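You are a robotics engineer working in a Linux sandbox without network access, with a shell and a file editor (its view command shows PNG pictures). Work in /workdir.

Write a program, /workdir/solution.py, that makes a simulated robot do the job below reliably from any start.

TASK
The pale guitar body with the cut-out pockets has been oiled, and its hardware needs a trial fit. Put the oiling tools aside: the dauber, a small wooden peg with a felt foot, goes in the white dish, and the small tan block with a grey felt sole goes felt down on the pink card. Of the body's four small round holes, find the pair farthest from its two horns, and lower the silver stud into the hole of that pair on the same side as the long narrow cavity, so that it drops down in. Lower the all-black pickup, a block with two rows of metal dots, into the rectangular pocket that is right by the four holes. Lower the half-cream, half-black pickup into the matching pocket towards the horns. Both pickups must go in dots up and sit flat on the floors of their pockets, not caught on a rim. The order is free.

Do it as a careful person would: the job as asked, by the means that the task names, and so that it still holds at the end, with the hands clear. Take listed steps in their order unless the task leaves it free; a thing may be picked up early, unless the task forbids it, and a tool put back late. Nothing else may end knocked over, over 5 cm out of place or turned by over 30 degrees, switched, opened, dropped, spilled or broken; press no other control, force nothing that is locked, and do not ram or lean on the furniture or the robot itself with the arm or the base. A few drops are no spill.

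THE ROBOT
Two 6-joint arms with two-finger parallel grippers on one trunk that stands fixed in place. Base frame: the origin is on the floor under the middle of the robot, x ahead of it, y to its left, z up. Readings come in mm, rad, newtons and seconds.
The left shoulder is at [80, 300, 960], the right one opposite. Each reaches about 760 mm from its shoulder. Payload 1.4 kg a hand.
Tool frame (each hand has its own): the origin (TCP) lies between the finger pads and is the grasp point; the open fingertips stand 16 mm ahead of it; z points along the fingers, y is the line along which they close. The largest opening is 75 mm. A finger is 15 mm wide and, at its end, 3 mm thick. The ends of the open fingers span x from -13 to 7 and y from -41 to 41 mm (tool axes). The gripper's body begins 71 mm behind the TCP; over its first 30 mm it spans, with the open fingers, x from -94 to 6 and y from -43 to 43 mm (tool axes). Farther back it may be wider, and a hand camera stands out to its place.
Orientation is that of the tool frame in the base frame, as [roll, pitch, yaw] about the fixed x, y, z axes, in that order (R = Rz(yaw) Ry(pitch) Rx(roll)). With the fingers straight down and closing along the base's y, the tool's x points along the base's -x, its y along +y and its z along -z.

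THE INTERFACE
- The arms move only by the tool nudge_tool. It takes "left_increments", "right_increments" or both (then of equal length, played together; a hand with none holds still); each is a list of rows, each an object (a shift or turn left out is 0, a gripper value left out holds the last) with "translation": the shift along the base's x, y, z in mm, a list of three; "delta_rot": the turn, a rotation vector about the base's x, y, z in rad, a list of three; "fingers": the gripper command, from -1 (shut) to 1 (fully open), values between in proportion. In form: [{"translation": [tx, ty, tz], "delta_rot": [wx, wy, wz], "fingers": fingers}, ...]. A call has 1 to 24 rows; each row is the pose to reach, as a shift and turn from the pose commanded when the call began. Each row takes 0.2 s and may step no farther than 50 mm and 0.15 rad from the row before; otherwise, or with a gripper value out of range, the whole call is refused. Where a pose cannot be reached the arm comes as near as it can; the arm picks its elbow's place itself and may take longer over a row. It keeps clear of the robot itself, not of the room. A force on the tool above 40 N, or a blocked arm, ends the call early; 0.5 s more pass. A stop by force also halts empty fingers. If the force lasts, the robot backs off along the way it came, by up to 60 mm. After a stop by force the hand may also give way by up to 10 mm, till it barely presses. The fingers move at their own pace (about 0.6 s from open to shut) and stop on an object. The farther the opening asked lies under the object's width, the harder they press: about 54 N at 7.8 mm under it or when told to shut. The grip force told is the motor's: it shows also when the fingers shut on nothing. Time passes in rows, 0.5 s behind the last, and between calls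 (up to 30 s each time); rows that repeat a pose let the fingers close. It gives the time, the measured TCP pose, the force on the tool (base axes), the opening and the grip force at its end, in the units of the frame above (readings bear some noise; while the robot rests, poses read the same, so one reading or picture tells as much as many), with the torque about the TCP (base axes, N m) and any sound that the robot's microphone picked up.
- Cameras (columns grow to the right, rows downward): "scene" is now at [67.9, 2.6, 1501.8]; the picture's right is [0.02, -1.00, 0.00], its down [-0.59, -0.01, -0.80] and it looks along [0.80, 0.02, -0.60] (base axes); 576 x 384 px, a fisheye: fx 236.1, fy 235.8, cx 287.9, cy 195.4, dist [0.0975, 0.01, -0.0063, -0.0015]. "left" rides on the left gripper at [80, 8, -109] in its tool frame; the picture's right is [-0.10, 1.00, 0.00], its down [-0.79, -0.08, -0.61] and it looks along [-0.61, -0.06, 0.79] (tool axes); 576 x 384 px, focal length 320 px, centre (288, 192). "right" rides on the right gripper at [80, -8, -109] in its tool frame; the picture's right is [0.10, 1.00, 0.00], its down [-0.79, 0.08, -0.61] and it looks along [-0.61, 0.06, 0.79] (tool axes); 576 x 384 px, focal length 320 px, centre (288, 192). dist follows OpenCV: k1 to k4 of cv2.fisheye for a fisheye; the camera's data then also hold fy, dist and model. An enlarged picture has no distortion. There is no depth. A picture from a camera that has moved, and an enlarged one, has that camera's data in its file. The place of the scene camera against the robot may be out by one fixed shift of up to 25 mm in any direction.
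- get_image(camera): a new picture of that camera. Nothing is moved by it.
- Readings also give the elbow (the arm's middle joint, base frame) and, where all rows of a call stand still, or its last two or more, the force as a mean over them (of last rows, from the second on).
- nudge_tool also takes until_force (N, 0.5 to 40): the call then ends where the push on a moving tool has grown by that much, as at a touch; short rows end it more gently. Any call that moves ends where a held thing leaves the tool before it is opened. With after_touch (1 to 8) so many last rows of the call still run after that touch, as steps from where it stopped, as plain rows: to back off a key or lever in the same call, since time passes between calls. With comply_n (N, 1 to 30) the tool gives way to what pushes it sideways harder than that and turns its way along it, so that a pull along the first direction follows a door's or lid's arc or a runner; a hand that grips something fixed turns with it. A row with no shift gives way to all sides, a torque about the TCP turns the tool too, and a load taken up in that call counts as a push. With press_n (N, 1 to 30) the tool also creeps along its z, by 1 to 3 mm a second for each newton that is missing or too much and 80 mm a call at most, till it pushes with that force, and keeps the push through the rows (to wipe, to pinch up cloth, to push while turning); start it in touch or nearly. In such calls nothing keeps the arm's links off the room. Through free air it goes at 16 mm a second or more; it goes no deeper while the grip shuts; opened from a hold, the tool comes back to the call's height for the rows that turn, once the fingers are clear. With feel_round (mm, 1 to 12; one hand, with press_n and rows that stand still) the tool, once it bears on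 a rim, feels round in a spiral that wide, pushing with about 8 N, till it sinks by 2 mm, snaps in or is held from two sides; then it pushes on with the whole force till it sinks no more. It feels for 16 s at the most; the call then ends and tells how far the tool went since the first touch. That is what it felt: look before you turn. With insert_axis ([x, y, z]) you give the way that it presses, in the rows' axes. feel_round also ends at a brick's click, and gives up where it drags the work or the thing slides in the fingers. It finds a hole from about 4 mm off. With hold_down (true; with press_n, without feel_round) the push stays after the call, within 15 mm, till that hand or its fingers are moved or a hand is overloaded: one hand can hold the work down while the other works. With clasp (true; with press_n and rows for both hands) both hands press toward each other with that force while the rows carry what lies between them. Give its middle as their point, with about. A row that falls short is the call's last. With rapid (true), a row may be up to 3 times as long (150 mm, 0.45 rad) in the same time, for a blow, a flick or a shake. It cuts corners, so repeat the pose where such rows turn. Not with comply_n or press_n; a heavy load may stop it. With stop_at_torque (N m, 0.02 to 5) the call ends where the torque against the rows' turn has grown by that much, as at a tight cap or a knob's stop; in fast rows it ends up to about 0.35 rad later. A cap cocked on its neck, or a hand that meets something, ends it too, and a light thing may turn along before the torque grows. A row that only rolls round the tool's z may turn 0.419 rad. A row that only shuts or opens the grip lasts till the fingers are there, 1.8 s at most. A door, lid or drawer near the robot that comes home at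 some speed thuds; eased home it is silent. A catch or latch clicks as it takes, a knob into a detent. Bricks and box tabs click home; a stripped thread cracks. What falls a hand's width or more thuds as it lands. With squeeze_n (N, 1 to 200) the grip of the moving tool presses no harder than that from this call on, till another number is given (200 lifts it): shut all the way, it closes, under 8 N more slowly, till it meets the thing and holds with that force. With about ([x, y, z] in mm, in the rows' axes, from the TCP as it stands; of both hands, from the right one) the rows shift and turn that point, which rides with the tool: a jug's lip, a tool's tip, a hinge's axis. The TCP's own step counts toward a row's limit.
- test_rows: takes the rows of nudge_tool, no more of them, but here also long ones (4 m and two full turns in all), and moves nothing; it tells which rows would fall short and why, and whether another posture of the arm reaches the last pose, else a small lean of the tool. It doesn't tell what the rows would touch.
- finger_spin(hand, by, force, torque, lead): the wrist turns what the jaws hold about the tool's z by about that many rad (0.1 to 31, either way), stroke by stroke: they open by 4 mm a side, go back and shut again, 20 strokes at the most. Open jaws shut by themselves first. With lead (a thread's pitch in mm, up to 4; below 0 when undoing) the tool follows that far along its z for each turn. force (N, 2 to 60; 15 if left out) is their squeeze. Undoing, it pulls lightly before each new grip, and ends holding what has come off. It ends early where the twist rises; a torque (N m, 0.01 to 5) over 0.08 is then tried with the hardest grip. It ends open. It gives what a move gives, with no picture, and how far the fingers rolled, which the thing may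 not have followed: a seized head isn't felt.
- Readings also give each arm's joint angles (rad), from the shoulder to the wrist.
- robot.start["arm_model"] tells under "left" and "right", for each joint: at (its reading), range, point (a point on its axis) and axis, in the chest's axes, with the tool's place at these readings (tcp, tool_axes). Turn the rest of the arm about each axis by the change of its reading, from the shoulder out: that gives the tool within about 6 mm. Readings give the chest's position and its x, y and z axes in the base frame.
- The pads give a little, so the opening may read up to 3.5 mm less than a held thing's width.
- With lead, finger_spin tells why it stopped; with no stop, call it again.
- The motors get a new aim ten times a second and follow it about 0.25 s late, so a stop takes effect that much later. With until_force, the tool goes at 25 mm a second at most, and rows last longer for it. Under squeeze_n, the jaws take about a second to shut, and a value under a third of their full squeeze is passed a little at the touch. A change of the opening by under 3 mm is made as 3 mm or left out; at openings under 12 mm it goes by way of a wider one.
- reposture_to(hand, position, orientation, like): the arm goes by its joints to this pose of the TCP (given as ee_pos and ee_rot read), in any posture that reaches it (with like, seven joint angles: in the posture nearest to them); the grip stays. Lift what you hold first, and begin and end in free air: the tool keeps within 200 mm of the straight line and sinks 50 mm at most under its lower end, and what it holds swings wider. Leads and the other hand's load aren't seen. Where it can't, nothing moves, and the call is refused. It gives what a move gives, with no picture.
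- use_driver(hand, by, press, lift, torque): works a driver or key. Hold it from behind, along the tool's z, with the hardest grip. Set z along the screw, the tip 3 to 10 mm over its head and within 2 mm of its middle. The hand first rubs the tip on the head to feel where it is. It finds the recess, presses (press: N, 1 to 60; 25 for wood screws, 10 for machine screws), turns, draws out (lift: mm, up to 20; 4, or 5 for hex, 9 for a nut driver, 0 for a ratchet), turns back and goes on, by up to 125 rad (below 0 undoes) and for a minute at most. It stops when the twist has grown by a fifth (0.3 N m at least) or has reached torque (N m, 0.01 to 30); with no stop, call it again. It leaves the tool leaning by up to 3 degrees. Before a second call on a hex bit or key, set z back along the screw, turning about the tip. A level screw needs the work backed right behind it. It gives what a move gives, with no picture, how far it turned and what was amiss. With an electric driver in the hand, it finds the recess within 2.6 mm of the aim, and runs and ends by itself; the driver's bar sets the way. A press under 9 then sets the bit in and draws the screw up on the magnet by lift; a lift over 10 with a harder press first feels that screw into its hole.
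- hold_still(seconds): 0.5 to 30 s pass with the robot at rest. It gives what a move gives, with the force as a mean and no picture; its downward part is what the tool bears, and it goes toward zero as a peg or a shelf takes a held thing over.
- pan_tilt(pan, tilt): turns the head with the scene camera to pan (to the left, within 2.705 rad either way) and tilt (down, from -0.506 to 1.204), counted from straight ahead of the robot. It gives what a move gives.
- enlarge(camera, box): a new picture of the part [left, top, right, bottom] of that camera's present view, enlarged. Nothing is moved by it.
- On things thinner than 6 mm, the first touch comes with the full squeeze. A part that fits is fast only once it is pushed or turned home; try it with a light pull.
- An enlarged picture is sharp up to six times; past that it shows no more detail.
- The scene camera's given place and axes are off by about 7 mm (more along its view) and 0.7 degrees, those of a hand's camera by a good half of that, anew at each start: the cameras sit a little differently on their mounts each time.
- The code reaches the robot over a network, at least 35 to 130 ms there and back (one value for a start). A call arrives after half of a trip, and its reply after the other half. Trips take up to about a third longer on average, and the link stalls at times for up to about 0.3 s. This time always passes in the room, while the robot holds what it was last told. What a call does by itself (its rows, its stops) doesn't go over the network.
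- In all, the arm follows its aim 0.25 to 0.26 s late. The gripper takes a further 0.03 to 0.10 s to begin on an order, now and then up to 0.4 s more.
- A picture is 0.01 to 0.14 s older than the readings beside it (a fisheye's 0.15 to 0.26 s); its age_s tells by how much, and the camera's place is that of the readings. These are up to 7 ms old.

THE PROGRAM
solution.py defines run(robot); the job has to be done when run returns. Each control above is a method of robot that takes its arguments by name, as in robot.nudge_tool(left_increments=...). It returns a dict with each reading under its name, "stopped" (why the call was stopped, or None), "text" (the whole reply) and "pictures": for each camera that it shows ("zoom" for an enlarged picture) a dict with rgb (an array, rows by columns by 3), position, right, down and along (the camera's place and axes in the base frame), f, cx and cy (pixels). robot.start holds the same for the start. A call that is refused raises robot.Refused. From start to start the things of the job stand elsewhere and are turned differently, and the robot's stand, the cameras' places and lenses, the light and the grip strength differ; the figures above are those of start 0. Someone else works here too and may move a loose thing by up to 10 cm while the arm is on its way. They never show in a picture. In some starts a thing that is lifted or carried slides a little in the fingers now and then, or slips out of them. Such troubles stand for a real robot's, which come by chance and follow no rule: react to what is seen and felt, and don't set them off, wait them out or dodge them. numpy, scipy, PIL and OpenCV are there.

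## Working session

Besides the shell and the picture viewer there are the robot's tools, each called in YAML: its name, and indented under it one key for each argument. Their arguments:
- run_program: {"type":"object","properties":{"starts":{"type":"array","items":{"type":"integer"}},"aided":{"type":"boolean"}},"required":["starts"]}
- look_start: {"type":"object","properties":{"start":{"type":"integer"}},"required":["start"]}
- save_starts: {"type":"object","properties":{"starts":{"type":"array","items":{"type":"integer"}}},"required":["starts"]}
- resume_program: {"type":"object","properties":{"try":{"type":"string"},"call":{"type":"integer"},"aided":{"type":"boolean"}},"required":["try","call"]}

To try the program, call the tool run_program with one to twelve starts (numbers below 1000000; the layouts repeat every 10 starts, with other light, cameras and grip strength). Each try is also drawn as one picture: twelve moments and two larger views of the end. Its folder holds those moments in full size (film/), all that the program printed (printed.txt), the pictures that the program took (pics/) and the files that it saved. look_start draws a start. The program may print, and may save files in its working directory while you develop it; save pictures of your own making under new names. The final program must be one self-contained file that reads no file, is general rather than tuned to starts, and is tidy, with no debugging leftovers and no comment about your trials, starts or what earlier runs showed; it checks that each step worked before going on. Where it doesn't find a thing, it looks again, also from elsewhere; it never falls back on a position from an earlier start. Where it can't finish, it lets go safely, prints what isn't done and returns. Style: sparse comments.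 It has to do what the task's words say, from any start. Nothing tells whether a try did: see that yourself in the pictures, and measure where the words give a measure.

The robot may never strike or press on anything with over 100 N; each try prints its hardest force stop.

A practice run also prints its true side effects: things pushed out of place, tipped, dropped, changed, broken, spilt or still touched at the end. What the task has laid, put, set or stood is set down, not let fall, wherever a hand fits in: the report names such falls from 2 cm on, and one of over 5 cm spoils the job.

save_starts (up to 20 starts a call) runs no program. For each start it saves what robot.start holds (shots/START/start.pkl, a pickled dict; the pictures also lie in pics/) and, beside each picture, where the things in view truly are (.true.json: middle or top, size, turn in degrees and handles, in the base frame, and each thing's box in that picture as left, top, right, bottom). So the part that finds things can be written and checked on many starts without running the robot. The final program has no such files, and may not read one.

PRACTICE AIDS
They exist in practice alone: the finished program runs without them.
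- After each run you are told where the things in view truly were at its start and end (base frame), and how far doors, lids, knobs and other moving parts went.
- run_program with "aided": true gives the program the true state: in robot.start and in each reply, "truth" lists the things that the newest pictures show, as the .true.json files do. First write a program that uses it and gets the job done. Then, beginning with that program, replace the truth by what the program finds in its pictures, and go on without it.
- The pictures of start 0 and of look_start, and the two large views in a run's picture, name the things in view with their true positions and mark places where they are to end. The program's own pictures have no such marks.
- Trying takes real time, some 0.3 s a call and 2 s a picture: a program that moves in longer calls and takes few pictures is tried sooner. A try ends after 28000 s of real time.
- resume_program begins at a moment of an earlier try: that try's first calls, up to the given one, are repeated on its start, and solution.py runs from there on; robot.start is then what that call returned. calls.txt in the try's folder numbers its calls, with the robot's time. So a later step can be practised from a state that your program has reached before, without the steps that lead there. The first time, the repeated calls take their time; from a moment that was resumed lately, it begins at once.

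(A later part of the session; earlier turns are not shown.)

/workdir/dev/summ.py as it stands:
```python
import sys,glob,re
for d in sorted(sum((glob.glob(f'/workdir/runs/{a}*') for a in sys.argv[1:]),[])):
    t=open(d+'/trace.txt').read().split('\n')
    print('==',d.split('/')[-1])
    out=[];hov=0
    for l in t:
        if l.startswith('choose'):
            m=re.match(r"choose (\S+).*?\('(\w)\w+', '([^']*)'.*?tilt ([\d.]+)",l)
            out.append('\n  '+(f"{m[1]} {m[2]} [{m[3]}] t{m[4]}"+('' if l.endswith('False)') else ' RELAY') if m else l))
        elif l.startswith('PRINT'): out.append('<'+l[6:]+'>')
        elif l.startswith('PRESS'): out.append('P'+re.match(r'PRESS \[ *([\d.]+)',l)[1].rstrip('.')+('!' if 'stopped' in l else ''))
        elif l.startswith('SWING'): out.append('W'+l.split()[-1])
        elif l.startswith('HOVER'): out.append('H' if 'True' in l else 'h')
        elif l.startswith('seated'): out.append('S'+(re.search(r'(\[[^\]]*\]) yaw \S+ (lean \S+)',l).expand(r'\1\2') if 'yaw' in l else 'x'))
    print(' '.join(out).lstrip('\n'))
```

run_program:
  starts: [83,84,85,86,87,88,89,90]

```text
start 83: the program ran to its end; ended at 398 s after 321 calls; force stops 0; side effects: none; picture: runs/048_start83/film.png
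truly, at the start (base frame, mm): lower tailpiece hole top [572.0, 78.0, 916.0], turned -15.0 degrees; felt oil dauber middle [614.0, -113.0, 943.0], turned -90.0 degrees; white oil dish middle [636.0, -332.0, 918.0], turned 49.0 degrees; felt waxing block middle [580.0, 190.0, 958.0], turned -90.0 degrees; build card middle [488.0, 367.0, 901.0], turned -72.0 degrees; bridge pickup pocket top [613.0, -5.0, 924.0], turned -90.0 degrees; cream striped pickup middle [510.0, -220.0, 910.0], turned -90.0 degrees; neck pickup pocket top [614.0, -103.0, 924.0], turned -90.0 degrees; hardware drawer middle [650.0, -360.0, 740.0], slid to 0.0 (shut 0.0, open 360.0); tool drawer middle [650.0, 420.0, 740.0], slid to 0.0 (shut 0.0, open 360.0); guitar body middle [619.0, -6.0, 921.0], turned -90.0 degrees; drilled stud holder middle [755.0, -350.0, 911.0], turned -108.0 degrees; clamp drawer middle [650.0, 30.0, 740.0], slid to 0.0 (shut 0.0, open 360.0)
truly, at the end (base frame, mm): bridge stud middle [572.0, 78.0, 934.0], turned -65.0 degrees; lower tailpiece hole top [572.0, 78.0, 916.0], turned -15.0 degrees; felt oil dauber middle [639.0, -331.0, 936.0], turned -111.0 degrees; white oil dish middle [636.0, -332.0, 918.0], turned 49.0 degrees; felt waxing block middle [489.0, 367.0, 918.0], turned -72.0 degrees; build card middle [488.0, 367.0, 901.0], turned -72.0 degrees; black pickup middle [616.0, -4.0, 934.0], turned 91.0 degrees; bridge pickup pocket top [613.0, -5.0, 924.0], turned -90.0 degrees; cream striped pickup middle [614.0, -102.0, 934.0], turned -90.0 degrees; neck pickup pocket top [614.0, -103.0, 924.0], turned -90.0 degrees
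truly, parts that move: hardware drawer slides from 0 (shut) to 360 (open) mm: 0 at the start, 0 to 0 on the way, 0 at the end; tool drawer slides from 0 (shut) to 360 (open) mm: 0 at the start, 0 to 0 on the way, 0 at the end; clamp drawer slides from 0 (shut) to 360 (open) mm: 0 at the start, 0 to 0 on the way, 0 at the end; maple board middle fret slides from 0 (shut) to 2 (open) mm: 0 at the start, 0 to 0 on the way, 0 at the end; rosewood board middle fret slides from 0 (shut) to 2 (open) mm: 0 at the start, 0 to 0 on the way, 0 at the end; bench scale tare button slides from 0 (shut) to 2 (open) mm: -0 at the start, -0 to -0 on the way, -0 at the end
Everything is in place.

start 84: the program ran to its end; ended at 489 s after 394 calls; force stops 0; side effects: none; picture: runs/048_start84/film.png
truly, at the start (base frame, mm): bridge stud middle [600.0, -200.0, 918.0], turned -90.0 degrees; lower tailpiece hole top [572.0, 78.0, 916.0], turned -15.0 degrees; felt oil dauber middle [614.0, -113.0, 943.0], turned -90.0 degrees; felt waxing block middle [580.0, 190.0, 958.0], turned -90.0 degrees; build card middle [502.0, 415.0, 901.0], turned 172.0 degrees; black pickup middle [593.0, 260.0, 910.0], turned 95.0 degrees; bridge pickup pocket top [613.0, -5.0, 924.0], turned -90.0 degrees; cream striped pickup middle [510.0, -220.0, 910.0], turned -90.0 degrees; neck pickup pocket top [614.0, -103.0, 924.0], turned -90.0 degrees; hardware drawer middle [650.0, -360.0, 740.0], slid to 0.0 (shut 0.0, open 360.0); tool drawer middle [650.0, 420.0, 740.0], slid to 0.0 (shut 0.0, open 360.0); guitar body middle [619.0, -6.0, 921.0], turned -90.0 degrees; drilled stud holder middle [755.0, -350.0, 911.0], turned -108.0 degrees; clamp drawer middle [650.0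, 30.0, 740.0], slid to 0.0 (shut 0.0, open 360.0)
truly, at the end (base frame, mm): bridge stud middle [572.0, 78.0, 935.0], turned -65.0 degrees; lower tailpiece hole top [572.0, 78.0, 916.0], turned -15.0 degrees; felt oil dauber middle [602.0, -401.0, 936.0], turned -116.0 degrees; white oil dish middle [599.0, -400.0, 918.0], turned 128.0 degrees; felt waxing block middle [504.0, 416.0, 918.0], turned -8.0 degrees; build card middle [502.0, 415.0, 901.0], turned 172.0 degrees; black pickup middle [613.0, -6.0, 934.0], turned 92.0 degrees; bridge pickup pocket top [613.0, -5.0, 924.0], turned -90.0 degrees; cream striped pickup middle [616.0, -104.0, 934.0], turned -88.0 degrees; neck pickup pocket top [614.0, -103.0, 924.0], turned -90.0 degrees
truly, parts that move: hardware drawer slides from 0 (shut) to 360 (open) mm: 0 at the start, 0 to 0 on the way, 0 at the end; tool drawer slides from 0 (shut) to 360 (open) mm: 0 at the start, 0 to 0 on the way, 0 at the end; clamp drawer slides from 0 (shut) to 360 (open) mm: 0 at the start, 0 to 0 on the way, 0 at the end; maple board middle fret slides from 0 (shut) to 2 (open) mm: 0 at the start, 0 to 0 on the way, 0 at the end; bench scale tare button slides from 0 (shut) to 2 (open) mm: -0 at the start, -0 to -0 on the way, -0 at the end
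the black pickup is not where it was
Everything is in place.

start 85: the program ran to its end; ended at 466 s after 399 calls; force stops 0; side effects: none; picture: runs/048_start85/film.png
truly, at the start (base frame, mm): lower tailpiece hole top [522.0, 28.0, 916.0], turned -15.0 degrees; felt oil dauber middle [564.0, -163.0, 943.0], turned -90.0 degrees; white oil dish middle [591.0, -431.0, 918.0], turned -80.0 degrees; felt waxing block middle [530.0, 140.0, 958.0], turned -90.0 degrees; build card middle [439.0, 428.0, 901.0], turned 177.0 degrees; black pickup middle [468.0, 315.0, 910.0], turned 127.0 degrees; bridge pickup pocket top [563.0, -55.0, 924.0], turned -90.0 degrees; cream striped pickup middle [460.0, -270.0, 910.0], turned -90.0 degrees; neck pickup pocket top [564.0, -153.0, 924.0], turned -90.0 degrees; tool drawer middle [600.0, 370.0, 740.0], slid to 0.0 (shut 0.0, open 360.0); hardware drawer middle [600.0, -410.0, 740.0], slid to 0.0 (shut 0.0, open 360.0); guitar body middle [569.0, -56.0, 921.0], turned -90.0 degrees; drilled stud holder middle [705.0, -400.0, 911.0], turned -108.0 degrees; clamp drawer middle [600.0, -20.0, 740.0], slid to 0.0 (shut 0.0, open 360.0)
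truly, at the end (base frame, mm): bridge stud middle [522.0, 28.0, 934.0], turned -61.0 degrees; lower tailpiece hole top [522.0, 28.0, 916.0], turned -15.0 degrees; felt oil dauber middle [591.0, -432.0, 936.0], turned -119.0 degrees; white oil dish middle [591.0, -431.0, 918.0], turned -79.0 degrees; felt waxing block middle [441.0, 430.0, 918.0], turned -3.0 degrees; build card middle [439.0, 428.0, 901.0], turned 177.0 degrees; black pickup middle [564.0, -55.0, 934.0], turned 91.0 degrees; bridge pickup pocket top [563.0, -55.0, 924.0], turned -90.0 degrees; cream striped pickup middle [565.0, -154.0, 934.0], turned -89.0 degrees; neck pickup pocket top [564.0, -153.0, 924.0], turned -90.0 degrees
truly, parts that move: tool drawer slides from 0 (shut) to 360 (open) mm: 0 at the start, 0 to 0 on the way, 0 at the end; hardware drawer slides from 0 (shut) to 360 (open) mm: 0 at the start, 0 to 0 on the way, 0 at the end; clamp drawer slides from 0 (shut) to 360 (open) mm: 0 at the start, 0 to 0 on the way, 0 at the end; maple board middle fret slides from 0 (shut) to 2 (open) mm: 0 at the start, 0 to 0 on the way, 0 at the end; bench scale tare button slides from 0 (shut) to 2 (open) mm: -0 at the start, -0 to -0 on the way, -0 at the end
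Everything is in place.

start 86: the program ran to its end; ended at 492 s after 385 calls; force stops 0; side effects: none; picture: runs/048_start86/film.png
truly, at the start (base frame, mm): bridge stud middle [600.0, -300.0, 918.0], turned -90.0 degrees; lower tailpiece hole top [572.0, -22.0, 916.0], turned -15.0 degrees; felt oil dauber middle [614.0, -213.0, 943.0], turned -90.0 degrees; felt waxing block middle [580.0, 90.0, 958.0], turned -90.0 degrees; build card middle [633.0, 349.0, 901.0], turned 88.0 degrees; black pickup middle [686.0, 230.0, 910.0], turned -19.0 degrees; bridge pickup pocket top [613.0, -105.0, 924.0], turned -90.0 degrees; neck pickup pocket top [614.0, -203.0, 924.0], turned -90.0 degrees; tool drawer middle [650.0, 320.0, 740.0], slid to 0.0 (shut 0.0, open 360.0); hardware drawer middle [650.0, -460.0, 740.0], slid to 0.0 (shut 0.0, open 360.0); guitar body middle [619.0, -106.0, 921.0], turned -90.0 degrees; clamp drawer middle [650.0, -70.0, 740.0], slid to 0.0 (shut 0.0, open 360.0); drilled stud holder middle [755.0, -450.0, 911.0], turned -108.0 degrees; wooden mallet middle [762.0, 455.0, 930.0], turned 88.0 degrees
truly, at the end (base frame, mm): bridge stud middle [572.0, -22.0, 934.0], turned -61.0 degrees; lower tailpiece hole top [572.0, -22.0, 916.0], turned -15.0 degrees; felt oil dauber middle [637.0, -383.0, 936.0], turned -107.0 degrees; white oil dish middle [636.0, -383.0, 918.0], turned -77.0 degrees; felt waxing block middle [633.0, 349.0, 918.0], turned -92.0 degrees; build card middle [633.0, 349.0, 901.0], turned 88.0 degrees; black pickup middle [613.0, -107.0, 934.0], turned -86.0 degrees; bridge pickup pocket top [613.0, -105.0, 924.0], turned -90.0 degrees; cream striped pickup middle [618.0, -204.0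, 934.0], turned -88.0 degrees; neck pickup pocket top [614.0, -203.0, 924.0], turned -90.0 degrees
truly, parts that move: tool drawer slides from 0 (shut) to 360 (open) mm: 0 at the start, 0 to 0 on the way, 0 at the end; hardware drawer slides from 0 (shut) to 360 (open) mm: 0 at the start, 0 to 0 on the way, 0 at the end; clamp drawer slides from 0 (shut) to 360 (open) mm: 0 at the start, 0 to 0 on the way, 0 at the end; rosewood board middle fret slides from 0 (shut) to 2 (open) mm: 0 at the start, 0 to 0 on the way, 0 at the end; bench scale tare button slides from 0 (shut) to 2 (open) mm: -0 at the start, -0 to -0 on the way, -0 at the end
Everything is in place.

start 87: the program ran to its end; ended at 438 s after 343 calls; force stops 0; side effects: none; picture: runs/048_start87/film.png
truly, at the start (base frame, mm): lower tailpiece hole top [522.0, 28.0, 916.0], turned -15.0 degrees; felt oil dauber middle [564.0, -163.0, 943.0], turned -90.0 degrees; felt waxing block middle [530.0, 140.0, 958.0], turned -90.0 degrees; build card middle [482.0, 449.0, 901.0], turned 67.0 degrees; black pickup middle [612.0, 243.0, 910.0], turned 103.0 degrees; bridge pickup pocket top [563.0, -55.0, 924.0], turned -90.0 degrees; cream striped pickup middle [460.0, -270.0, 910.0], turned -90.0 degrees; neck pickup pocket top [564.0, -153.0, 924.0], turned -90.0 degrees; tool drawer middle [600.0, 370.0, 740.0], slid to 0.0 (shut 0.0, open 360.0); hardware drawer middle [600.0, -410.0, 740.0], slid to 0.0 (shut 0.0, open 360.0); guitar body middle [569.0, -56.0, 921.0], turned -90.0 degrees; drilled stud holder middle [705.0, -400.0, 911.0], turned -108.0 degrees; clamp drawer middle [600.0, -20.0, 740.0], slid to 0.0 (shut 0.0, open 360.0)
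truly, at the end (base frame, mm): bridge stud middle [522.0, 28.0, 934.0], turned -62.0 degrees; lower tailpiece hole top [522.0, 28.0, 916.0], turned -15.0 degrees; felt oil dauber middle [500.0, -395.0, 936.0], turned -116.0 degrees; white oil dish middle [497.0, -395.0, 918.0], turned -118.0 degrees; felt waxing block middle [482.0, 448.0, 918.0], turned -113.0 degrees; build card middle [482.0, 449.0, 901.0], turned 67.0 degrees; black pickup middle [563.0, -54.0, 934.0], turned 91.0 degrees; bridge pickup pocket top [563.0, -55.0, 924.0], turned -90.0 degrees; cream striped pickup middle [568.0, -154.0, 934.0], turned -88.0 degrees; neck pickup pocket top [564.0, -153.0, 924.0], turned -90.0 degrees
truly, parts that move: tool drawer slides from 0 (shut) to 360 (open) mm: 0 at the start, 0 to 0 on the way, 0 at the end; hardware drawer slides from 0 (shut) to 360 (open) mm: 0 at the start, 0 to 0 on the way, 0 at the end; clamp drawer slides from 0 (shut) to 360 (open) mm: 0 at the start, 0 to 0 on the way, 0 at the end; maple board middle fret slides from 0 (shut) to 2 (open) mm: 0 at the start, 0 to 0 on the way, 0 at the end; bench scale tare button slides from 0 (shut) to 2 (open) mm: -0 at the start, -0 to -0 on the way, -0 at the end
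Everything is in place.

start 88: the program ran to its end; ended at 440 s after 350 calls; force stops 0; side effects: none; picture: runs/048_start88/film.png
truly, at the start (base frame, mm): lower tailpiece hole top [522.0, 78.0, 916.0], turned -15.0 degrees; felt oil dauber middle [564.0, -113.0, 943.0], turned -90.0 degrees; white oil dish middle [584.0, -450.0, 918.0], turned 3.0 degrees; felt waxing block middle [530.0, 190.0, 958.0], turned -90.0 degrees; build card middle [447.0, 302.0, 901.0], turned 76.0 degrees; black pickup middle [559.0, 351.0, 910.0], turned 31.0 degrees; bridge pickup pocket top [563.0, -5.0, 924.0], turned -90.0 degrees; cream striped pickup middle [460.0, -220.0, 910.0], turned -90.0 degrees; neck pickup pocket top [564.0, -103.0, 924.0], turned -90.0 degrees; hardware drawer middle [600.0, -360.0, 740.0], slid to 0.0 (shut 0.0, open 360.0); tool drawer middle [600.0, 420.0, 740.0], slid to 0.0 (shut 0.0, open 360.0); guitar body middle [569.0, -6.0, 921.0], turned -90.0 degrees; drilled stud holder middle [705.0, -350.0, 911.0], turned -108.0 degrees; clamp drawer middle [600.0, 30.0, 740.0], slid to 0.0 (shut 0.0, open 360.0)
truly, at the end (base frame, mm): bridge stud middle [522.0, 78.0, 934.0], turned -62.0 degrees; lower tailpiece hole top [522.0, 78.0, 916.0], turned -15.0 degrees; felt oil dauber middle [586.0, -450.0, 936.0], turned -126.0 degrees; white oil dish middle [584.0, -450.0, 918.0], turned 3.0 degrees; felt waxing block middle [452.0, 301.0, 918.0], turned -105.0 degrees; build card middle [447.0, 302.0, 901.0], turned 76.0 degrees; black pickup middle [564.0, -8.0, 934.0], turned 92.0 degrees; bridge pickup pocket top [563.0, -5.0, 924.0], turned -90.0 degrees; cream striped pickup middle [566.0, -105.0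, 934.0], turned -89.0 degrees; neck pickup pocket top [564.0, -103.0, 924.0], turned -90.0 degrees
truly, parts that move: hardware drawer slides from 0 (shut) to 360 (open) mm: 0 at the start, 0 to 0 on the way, 0 at the end; tool drawer slides from 0 (shut) to 360 (open) mm: 0 at the start, 0 to 0 on the way, 0 at the end; clamp drawer slides from 0 (shut) to 360 (open) mm: 0 at the start, 0 to 0 on the way, 0 at the end; maple board middle fret slides from 0 (shut) to 2 (open) mm: 0 at the start, 0 to 0 on the way, 0 at the end; rosewood board middle fret slides from 0 (shut) to 2 (open) mm: 0 at the start, 0 to 0 on the way, 0 at the end; bench scale tare button slides from 0 (shut) to 2 (open) mm: -0 at the start, -0 to -0 on the way, -0 at the end
the right arm was stopped: stopped in row 4 (right hand): the held thing left the tool; the commanded pose is now the measured one
the cream and black pickup slipped out of the fingers
Everything is in place.

start 89: the program ran to its end; ended at 411 s after 350 calls; force stops 0; side effects: none; picture: runs/048_start89/film.png
truly, at the start (base frame, mm): lower tailpiece hole top [522.0, 28.0, 916.0], turned -15.0 degrees; felt oil dauber middle [564.0, -163.0, 943.0], turned -90.0 degrees; white oil dish middle [547.0, -370.0, 918.0], turned -52.0 degrees; felt waxing block middle [530.0, 140.0, 958.0], turned -90.0 degrees; build card middle [447.0, 485.0, 901.0], turned -134.0 degrees; black pickup middle [469.0, 287.0, 910.0], turned -159.0 degrees; bridge pickup pocket top [563.0, -55.0, 924.0], turned -90.0 degrees; cream striped pickup middle [460.0, -270.0, 910.0], turned -90.0 degrees; neck pickup pocket top [564.0, -153.0, 924.0], turned -90.0 degrees; tool drawer middle [600.0, 370.0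, 740.0], slid to 0.0 (shut 0.0, open 360.0); hardware drawer middle [600.0, -410.0, 740.0], slid to 0.0 (shut 0.0, open 360.0); guitar body middle [569.0, -56.0, 921.0], turned -90.0 degrees; drilled stud holder middle [705.0, -400.0, 911.0], turned -108.0 degrees; clamp drawer middle [600.0, -20.0, 740.0], slid to 0.0 (shut 0.0, open 360.0)
truly, at the end (base frame, mm): bridge stud middle [522.0, 28.0, 934.0], turned -61.0 degrees; lower tailpiece hole top [522.0, 28.0, 916.0], turned -15.0 degrees; felt oil dauber middle [548.0, -371.0, 936.0], turned -113.0 degrees; white oil dish middle [547.0, -370.0, 918.0], turned -52.0 degrees; felt waxing block middle [448.0, 484.0, 918.0], turned -133.0 degrees; build card middle [447.0, 485.0, 901.0], turned -134.0 degrees; black pickup middle [564.0, -57.0, 934.0], turned -88.0 degrees; bridge pickup pocket top [563.0, -55.0, 924.0], turned -90.0 degrees; cream striped pickup middle [565.0, -155.0, 934.0], turned -89.0 degrees; neck pickup pocket top [564.0, -153.0, 924.0], turned -90.0 degrees
truly, parts that move: tool drawer slides from 0 (shut) to 360 (open) mm: 0 at the start, 0 to 0 on the way, 0 at the end; hardware drawer slides from 0 (shut) to 360 (open) mm: 0 at the start, 0 to 0 on the way, 0 at the end; clamp drawer slides from 0 (shut) to 360 (open) mm: 0 at the start, 0 to 0 on the way, 0 at the end; maple board middle fret slides from 0 (shut) to 2 (open) mm: 0 at the start, 0 to 0 on the way, 0 at the end; rosewood board middle fret slides from 0 (shut) to 2 (open) mm: 0 at the start, 0 to 0 on the way, 0 at the end; bench scale tare button slides from 0 (shut) to 2 (open) mm: -0 at the start, -0 to -0 on the way, -0 at the end
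Everything is in place.

start 90: the program ran to its end; ended at 560 s after 464 calls; force stops 0; side effects: none; picture: runs/048_start90/film.png
truly, at the start (base frame, mm): bridge stud middle [600.0, -250.0, 918.0], turned -90.0 degrees; lower tailpiece hole top [572.0, 28.0, 916.0], turned -15.0 degrees; felt oil dauber middle [614.0, -163.0, 943.0], turned -90.0 degrees; white oil dish middle [670.0, -356.0, 918.0], turned 178.0 degrees; felt waxing block middle [580.0, 140.0, 958.0], turned -90.0 degrees; build card middle [491.0, 444.0, 901.0], turned -108.0 degrees; black pickup middle [562.0, 267.0, 910.0], turned 22.0 degrees; bridge pickup pocket top [613.0, -55.0, 924.0], turned -90.0 degrees; cream striped pickup middle [510.0, -270.0, 910.0], turned -90.0 degrees; neck pickup pocket top [614.0, -153.0, 924.0], turned -90.0 degrees; tool drawer middle [650.0, 370.0, 740.0], slid to 0.0 (shut 0.0, open 360.0); hardware drawer middle [650.0, -410.0, 740.0], slid to 0.0 (shut 0.0, open 360.0); drilled stud holder middle [755.0, -400.0, 911.0], turned -108.0 degrees; guitar body middle [619.0, -56.0, 921.0], turned -90.0 degrees; clamp drawer middle [650.0, -20.0, 740.0], slid to 0.0 (shut 0.0, open 360.0)
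truly, at the end (base frame, mm): bridge stud middle [572.0, 28.0, 934.0], turned -63.0 degrees; lower tailpiece hole top [572.0, 28.0, 916.0], turned -15.0 degrees; felt oil dauber middle [673.0, -356.0, 936.0], turned -109.0 degrees; white oil dish middle [670.0, -356.0, 918.0], turned 178.0 degrees; felt waxing block middle [494.0, 444.0, 918.0], turned -108.0 degrees; build card middle [493.0, 444.0, 901.0], turned -108.0 degrees; black pickup middle [615.0, -55.0, 934.0], turned 91.0 degrees; bridge pickup pocket top [613.0, -55.0, 924.0], turned -90.0 degrees; cream striped pickup middle [619.0, -154.0, 934.0], turned -87.0 degrees; neck pickup pocket top [614.0, -153.0, 924.0], turned -90.0 degrees
truly, parts that move: tool drawer slides from 0 (shut) to 360 (open) mm: 0 at the start, 0 to 0 on the way, 0 at the end; hardware drawer slides from 0 (shut) to 360 (open) mm: 0 at the start, 0 to 0 on the way, 0 at the end; clamp drawer slides from 0 (shut) to 360 (open) mm: 0 at the start, 0 to 0 on the way, 0 at the end; maple board middle fret slides from 0 (shut) to 2 (open) mm: 0 at the start, 0 to 0 on the way, 0 at the end; rosewood board middle fret slides from 0 (shut) to 2 (open) mm: 0 at the start, 0 to 0 on the way, 0 at the end; bench scale tare button slides from 0 (shut) to 2 (open) mm: -0 at the start, -0 to -0 on the way, -0 at the end
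the right arm was stopped: stopped in row 6 (right hand): the held thing left the tool; the commanded pose is now the measured one
the cream and black pickup slipped out of the fingers
the right arm was stopped: stopped in row 4 (right hand): the held thing left the tool; the commanded pose is now the measured one
the cream and black pickup slipped out of the fingers
Everything is in place.
```

```bash
cd /workdir/dev && python3 summ.py 048; ls ../runs | tail -12
```

```text
== 048_start83
  dauber r [0.1 0.1] t45.0 
  felt l [0.0 0.0] t32.5 
  cream r [0.2 0.2] t47.5 H S[ -6.8 -95.9 -16.9]lean 0.7 
  black l [0.6 0.7] t52.5 H S[ -4.5   2.3 -17.7]lean 0.3 
  stud r [0.4 0.6] t55.0 H P8! P11! 
  stud l [0.0 0.0] t37.5 P10 P12 P12 P13 S[-46.6  84.9 -25.5]lean 0.9 <Everything is in place.>
== 048_start84
  dauber r [0.1 0.1] t42.5 
  felt l [0.0 0.6] t37.5 
  cream r [0.1 0.1] t42.5 H S[ -5.2 -96.9 -16.9]lean 0.7 
  black l [0.0 0.2] t32.5 RELAY <the black pickup is not where it was> 
  black l [0.3 0.2] t30.0 RELAY 
  black r [0.5 0.5] t55.0 H S[ -6.5   0.9 -17.4]lean 0.6 
  stud r [0.3 0.3] t52.5 H P8 P11! 
  stud l [0.1 0.0] t42.5 P10 P12 P12 P13 P13 S[-46.9  85.1 -25.2]lean 0.2 <Everything is in place.>
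== 048_start85
  dauber r [0.0 0.0] t35.0 
  felt l [0.0 0.5] t32.5 
  cream r [0.0 0.0] t30.0 h H S[ -6.8 -97.6 -16.6]lean 0.7 
  black l [0.1 0.3] t30.0 RELAY 
  black r [0.1 0.1] t40.0 H S[ -5.    1.8 -17.6]lean 0.3 
  stud r [0.1 0.1] t40.0 H P8 P11 
  stud l [0.0 0.0] t37.5 P10 P12 P12 S[-46.6  84.4 -25.3]lean 0.7 <Everything is in place.>
== 048_start86
  dauber r [0.1 0.1] t40.0 
  felt l [0.1 0.1] t40.0 
  cream r [0.0 0.0] t35.0 H S[ -3.6 -96.9 -16.5]lean 0.8 
  black l [0.7 0.7] t47.5 RELAY 
  black r [0.1 0.1] t42.5 H S[ -5.8   0.6 -17.9]lean 0.7 
  stud r [0.1 0.1] t42.5 H P8 P11 W0.5 H P8 P11 
  stud r [0.1 0.0] t42.5 P10 P12 P12 S[-46.2  85.  -25.3]lean 0.4 <Everything is in place.>
== 048_start87
  dauber r [0.0 0.0] t35.0 
  felt l [0.0 0.2] t30.0 
  cream r [0.0 0.0] t35.0 H S[ -4.3 -97.7 -16.4]lean 0.7 
  black l [0.7 0.9] t55.0 H S[ -5.1   2.5 -17.4]lean 1.6 
  stud r [0.1 0.1] t45.0 H P8 P11 W0.7 H P8 P11 
  stud l [0.0 0.0] t35.0 P10 P12 P12 S[-46.3  85.9 -25.8]lean 0.7 <Everything is in place.>
== 048_start88
  dauber r [0.0 0.0] t32.5 
  felt l [0.0 0.0] t30.0 
  cream r [0.0 0.1] t35.0 <the right arm was stopped: stopped in row 4 (right hand): the held thing left the tool; the commanded pose is now the measured one> <the cream and black pickup slipped out of the fingers> 
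  cream r [0.7 0.4] t35.0 H S[ -6.  -97.8 -16.6]lean 0.6 
  black l [0.6 0.3] t45.0 H S[ -7.   -1.6 -16.3]lean 0.2 
  stud r [0.2 0.2] t47.5 H P8 P11 
  stud l [0.0 0.0] t30.0 P10 P12 P12 S[-47.2  84.7 -25. ]lean 0.5 <Everything is in place.>
== 048_start89
  dauber r [0.0 0.0] t30.0 
  felt l [0.0 0.6] t30.0 
  cream r [0.0 0.0] t30.0 H S[ -7.1 -98.4 -16.5]lean 0.7 
  black l [0.5 0.3] t30.0 RELAY 
  black r [0.1 0.1] t40.0 H S[ -5.4  -0.5 -17.1]lean 0.7 
  stud r [0.1 0.1] t40.0 H P8 P11 
  stud l [0.0 0.0] t35.0 P10 P12 P12 S[-46.5  85.1 -25. ]lean 0.4 <Everything is in place.>
== 048_start90
  dauber r [0.2 0.2] t47.5 
  felt l [0.1 0.2] t37.5 
  cream r [0.1 0.1] t42.5 <the right arm was stopped: stopped in row 6 (right hand): the held thing left the tool; the commanded pose is now the measured one> <the cream and black pickup slipped out of the fingers> 
  cream r [0.4 0.4] t42.5 <the right arm was stopped: stopped in row 4 (right hand): the held thing left the tool; the commanded pose is now the measured one> <the cream and black pickup slipped out of the fingers> 
  cream r [3.7 0.5] t15.0 RELAY 
  cream r [1.0 0.7] t42.5 H S[ -3.9 -96.8 -16.6]lean 1.6 
  black l [0.5 0.3] t37.5 RELAY 
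  black r [0.3 0.3] t50.0 H S[ -4.9   1.5 -16.8]lean 0.6 
  stud r [0.2 0.2] t50.0 H P8 P11! 
  stud l [0.1 0.0] t42.5 P10 S[-46.3  84.4 -25.5]lean 0.6 <Everything is in place.>
047_start58
047_start60
047_start62
047_start82
048_start83
048_start84
048_start85
048_start86
048_start87
048_start88
048_start89
048_start90
```

```bash
cd /workdir/dev && cat parts/e_arm.py
```

```text
# ---------------------------------------------------------------- the arms

PAD = np.array([-1.5, 0, 7.0])  # the middle of the pads' ends, where things are taken


def finger_edges(gap):
    points, directions = [], []
    for side in (1, -1):
        line = FINGER * [1, side, 1] + [0, side * gap / 2, 0]
        for a, b, count in zip(line, line[1:], (12, 12, 2, 5, 12)):
            points.append(np.linspace(a + 0.15 * (b - a), b - 0.15 * (b - a), count))
            directions.append(np.tile(-side * unit(b - a), (count, 1)))
    points = np.vstack(points)
    return points, np.vstack(directions), np.tile(LIGHTER, (len(points), 1)).astype(float)


def hand_solids(gap):
    """The fingers and the gripper's body as convex solids in the tool's frame."""
    tip = np.vstack([FINGER[1:], [[-6, 2.8, 15.6], [-27, 6, -12], [6, 0, -12]]])
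    root = np.vstack([FINGER[[0, 1, 5]], [[6, 0, -12], [6, 0, -71], [6, 25, -71], [-60, 0, -71], [-60, 25, -71]]])
    fingers = [part * [1, side, 1] + [0, side * gap / 2, 0] for side in (1, -1) for part in (tip, root)]
    return fingers + [box((-94, 6), (-43, 43), (-101, -71))]


class Arm:
    """One arm. The world's frame is the one the head camera sees; the arm learns how its readings differ from it."""

    UPPER, FORE, WRIST = 264.0, 252.2, 74.0
    WRIST_CENTRE = np.array([-43.6, 0, -166.5])
    # Errors: the base's twist, joints two to five, droop with reach, the tool's twist, and a twist that holds nearby.
    PRIOR = spread([15, 15, 4], np.array([0.3, 0.3, 1.0]) * DEG, np.array([0.4, 0.5, 2, 1.8, 0.2]) * DEG,
                   [3] * 3, np.array([1.5, 1.5, 3.5]) * DEG, [2] * 3, [0.3 * DEG] * 3)
    BANDS = np.array([5, 10, 7, 6, 5, 4.5]) / 1000  # how far each joint trails its aim through friction and play
    PLAY = 0.0025  # the first joint's share of that which its reading does not show
    STIFFNESS = np.array([80, 80, 80, 10, 10, 10]) * 1000.0  # of the joints' drives, N mm per rad
    FLEX = 0.45  # mm per N by which the readings sink under a push while the tool stands still

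    def __init__(self, robot, side):
        self.robot, self.side, self.state = robot, side, robot.start
        self.sign = 1 if side == "left" else -1
        self.shoulder = np.array([60.0, 300.0 * self.sign, 960.0])
        self.lens = View(robot.start["pictures"][side])
        self.told_mount = self.mount = inv(self.reading) @ self.lens.told
        self.error, self.cov = np.zeros(len(self.PRIOR)), self.PRIOR.copy()
        self.last_look = self.reading
        self.slack, self.play = np.zeros(6), 0.0
        self.calibrated = False
        self.held = self.hold = self.first_hold = self.origin = None

    @property
    def reading(self):
        axes = Rotation.from_euler("xyz", self.state[self.side + "_ee_rot"]).as_matrix()
        return pose(self.state[self.side + "_ee_pos"], axes)

    @property
    def gap(self):
        return self.state[self.side + "_finger_gap"]

    @property
    def swing(self):
        """The first joint's turn to the left; the two arms count it in mirrored ways."""
        return -self.sign * self.state[self.side + "_joint angles"][0]

    @property
    def tool(self):
        return self.corrected(self.reading)

    def azimuth(self, point):
        return bearing(point[:2] - self.shoulder[:2])

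    def posture(self, reading):
        """Places and axes of the joints, and how much room the tightest of them has left (rad)."""
        centre = apply(reading, self.WRIST_CENTRE)
        azimuth = self.azimuth(centre)
        out, across = np.array([np.cos(azimuth), np.sin(azimuth), 0]), np.array([-np.sin(azimuth), np.cos(azimuth), 0])
        fingers = reading[:3, 2]
        link = unit(fingers - (fingers @ across) * across)
        shoulder, wrist = self.shoulder + 20 * out, centre - self.WRIST * link
        span = np.linalg.norm(wrist - shoulder)
        straight = (span ** 2 - self.UPPER ** 2 - self.FORE ** 2) / (2 * self.UPPER * self.FORE)
        bend = np.arccos(np.clip(straight, -1, 1))
        slant = np.arctan2((wrist - shoulder) @ out, wrist[2] - shoulder[2])
        upper = slant - bend * self.FORE / (self.UPPER + self.FORE)
        elbow = shoulder + self.UPPER * (np.sin(upper) * out + np.cos(upper) * UP)
        pitch = wrap(np.arctan2(link @ out, link[2]) - upper - bend) - 0.24
        hinge = np.cross(across, link)
        roll = np.arctan2(hinge @ reading[:3, 1], hinge @ reading[:3, 0])
        room = min(bend - 0.25 - 5 * max(straight - 1, 0), 2.7 - bend, 4 * (1.51 - abs(pitch)), 2.0 - abs(roll),
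                   1.35 - abs(np.arcsin(fingers @ across)), 2 * (upper + 0.6))
        return [(shoulder - 20 * out, UP), (shoulder, across), (elbow, across), (wrist, across), (centre, hinge),
                (centre, fingers)], room

    def screws(self, reading):
        """The tool's twist for a unit turn of each joint, a row to the joint."""
        joints, _ = self.posture(reading)
        return np.array([np.r_[np.cross(axis, reading[:3, 3] - point), axis] for point, axis in joints])

    def nearness(self, reading):
        twist = twist_between(self.last_look, reading)
        return np.exp(-(np.linalg.norm(twist[:3]) + 150 * np.linalg.norm(twist[3:])) / 250)

    def arrive(self, reading):
        """Lets the error that held near the last look fade on the way to this one."""
        fade = np.r_[np.ones(17), np.full(6, min(self.nearness(reading), 0.99))]
        self.error = fade * self.error
        self.cov = np.outer(fade, fade) * self.cov + (1 - fade ** 2) * self.PRIOR
        if self.nearness(reading) < 0.999:
            loose = self.screws(reading) * np.array([[1.2], [0.3], [0.3], [0.5], [2.5], [2.5]]) / 1000
            self.cov[17:, 17:] += loose.T @ loose
        self.last_look = reading

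    def corrector(self, reading):
        """The tool's pose in the world at this reading, as a function of the errors."""
        screws, near = self.screws(reading), self.nearness(reading)
        droop = screws[1] * (np.linalg.norm(reading[:2, 3] - self.shoulder[:2]) - 500) / 100

        def corrected(error):
            base = nudged(pose(self.shoulder), error[:6]) @ pose(-self.shoulder)
            twist = np.r_[self.play, error[6:10], 0] @ screws + error[10] * droop + near * error[17:]
            return base @ nudged(reading, twist) @ pose(error[11:14], error[14:17])
        return corrected

    def corrected(self, reading):
        return self.corrector(reading)(self.error)

    def reading_for(self, T):
        reading = T
        for _ in range(3):
            reading = reading @ inv(self.corrected(reading)) @ T
        return reading

    def room(self, T):
        base = nudged(pose(self.shoulder), self.error[:6]) @ pose(-self.shoulder)
        return self.posture(inv(base) @ T @ inv(pose(self.error[11:14], self.error[14:17])))[1]

    def eased(self, T):
        """T with the fingers tilted outward as far as it takes to be in reach."""
        azimuth = self.azimuth(T[:3, 3])
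        tilts = [nudged(T, np.r_[0, 0, 0, np.sin(azimuth), -np.cos(azimuth), 0] * k * DEG) for k in range(25)]
        return max(tilts, key=lambda tilted: min(self.room(tilted), 0.2))

    def above(self, T, height):
        """T raised and drawn back along the fingers' heading, which keeps it in reach."""
        return self.eased(pose(T[:3, 3] + height * (UP - 0.6 * T[:3, 2] * [1, 1, 0]), T[:3, :3]))

    def body(self, gap):
        """Points on the fingers, the gripper and the camera, in the tool's frame."""
        camera = apply(self.mount, box((-13, 0, 13), (-13, 13), (-28, -14, 0)))
        lines = [FINGER * [1, side, 1] + [0, side * gap / 2, 0] for side in (1, -1)]
        lines += [box([6], [side * gap / 2], (15, -71)) for side in (1, -1)]
        return np.vstack([camera, *hand_solids(gap), *(along(line, 5)[0] for line in lines)])

    def command(self, start, aims, gap=None):
        twists = [twist_between(start, aim) for aim in aims]
        rows = [{"translation": twist[:3].tolist(), "delta_rot": twist[3:].tolist()} for twist in twists]
        if gap is not None:
            rows = [dict(row, fingers=float(np.clip(gap / 37.5 - 1, -1, 1))) for row in rows]
        try:
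            self.state = self.robot.nudge_tool(**{self.side + "_increments": rows})
        except self.robot.Refused as why:
            raise Failed(f"a move of the {self.side} arm was refused: {why}")

    def aims(self, poses):
        """What to command for these readings so that each joint's slack is taken up on the way, and the slack then."""
        slack, aims = self.slack, []
        taken_up = slack @ self.screws(self.reading)
        for before, T in zip([self.reading] + poses, poses):
            screws = self.screws(T)
            limit = np.maximum(self.BANDS, np.abs(slack))
            turns = np.linalg.lstsq(screws.T, twist_between(before, T), rcond=1e-6)[0]
            slack = np.clip(slack + 4 * turns, -limit, limit)
            aims.append(nudged(T, slack @ screws - taken_up))
        return aims, slack

    def send(self, poses, gap=None):
        """Goes through these readings in one call, and learns from where it ends how much slack is taken up."""
        aims, slack = self.aims(poses)
        screws = self.screws(poses[-1])
        swing = self.swing
        self.command(self.reading, aims, gap)
        play = np.clip(self.play + swing - self.swing, -self.PLAY, self.PLAY)
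        miss = twist_between(poses[-1], self.reading) + (play - self.play) * screws[0]
        doubt = spread(0.5 * self.BANDS) @ screws
        slack = slack - 0.7 * doubt @ np.linalg.solve(screws.T @ doubt + spread([0.7] * 3, [0.002] * 3), miss)
        self.slack, self.play = np.clip(slack, -1.2 * self.BANDS, 1.2 * self.BANDS), play
        if self.state["stopped"]:
            raise Failed(f"the {self.side} arm was stopped: {self.state['stopped']}")

    def loaded(self, reading, force):
        """The aim at which the soft joints push straight down with this force while the tool stays at the reading."""
        aim, pads = reading, apply(reading, PAD)
        for (point, axis), stiffness in zip(self.posture(reading)[0][::-1], self.STIFFNESS[::-1]):
            aim = pose(point, axis * (axis @ np.cross(pads - point, -force * UP)) / stiffness) @ pose(-point) @ aim
        return aim

    def press(self, force, sink, approach=()):
        """Pushes straight down on what may give way by about that far, and eases off again where it got to.

        The approach, pairs of a reading and a force, is played first.
        """
        start, light = approach[-1] if approach else (self.reading, 0)
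        ramp = np.minimum(np.arange(1, 12) / 8, 1)
        poses, forces = zip(*approach, *((raised(start, -s * sink), light + s * (force - light)) for s in ramp))
        aims, self.slack = self.aims(list(poses))
        lead = twist_between(poses[-1], aims[-1])
        aims = [self.reading, *map(self.loaded, aims, forces)]
        for first in range(1, len(aims), 24):
            self.command(aims[first - 1], aims[first:first + 24])
            if self.state["stopped"]:  # a stop takes the push off by itself
                self.slack = np.zeros(6)
                return
        rest = nudged(raised(start, min(self.reading[2, 3] - start[2, 3] + self.FLEX * force, 0)), lead)
        self.command(aims[-1], [self.loaded(rest, s * force) for s in np.linspace(1, 0, 7)[1:]])

    def path(self, start, goal, step):
        """Readings between two, along an arc round the shoulder."""
        swing = wrap(self.azimuth(goal[:3, 3]) - self.azimuth(start[:3, 3]))

        def swung(T, angle):
            return pose(self.shoulder, angle * UP) @ pose(-self.shoulder) @ T
        twist = twist_between(start, swung(goal, -swing))
        radius = max(np.linalg.norm(T[:2, 3] - self.shoulder[:2]) for T in (start, goal))
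        length = np.hypot(np.linalg.norm(twist[:3]), radius * swing)
        count = int(max(length / step, (np.linalg.norm(twist[3:]) + abs(swing)) / 0.085, 3)) + 1
        return [swung(nudged(start, s * twist), s * swing) for s in np.arange(1, count + 1) / count]

    def travel(self, *goals, step=22, gap=None):
        poses = [self.reading]
        for goal in goals:
            poses += self.path(poses[-1], goal, step)
        for first in range(1, len(poses), 24):
            shift = twist_between(poses[first - 1], self.reading)
            self.send([nudged(T, shift) for T in poses[first:first + 24]], gap)

    def move(self, *goals, **options):
        self.travel(*map(self.reading_for, goals), **options)

    def settle(self, goal, across=1.0, height=1.5, angle=0.8 * DEG, tries=5):
        for left in range(tries, -1, -1):
            miss = twist_between(self.tool, goal)
            there = np.linalg.norm(miss[:2]) < across and abs(miss[2]) < height and np.linalg.norm(miss[3:]) < angle
            if there or not left:
                return there
            self.move(nudged(self.tool, 0.8 * miss), step=8)

    def set_gap(self, gap):
        self.send([self.reading] * 2, gap)

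    def check_grip(self):
        self.state = self.robot.hold_still(seconds=1.0)
        if self.held and self.gap < 2.5:
            print(f"the {self.held.name} slipped out of the fingers")
            self.held.T = self.held = None

    def park(self):
        self.travel(pose((300, 560 * self.sign, 1100), hand_axes(48 * DEG * self.sign, 35 * DEG)))
```

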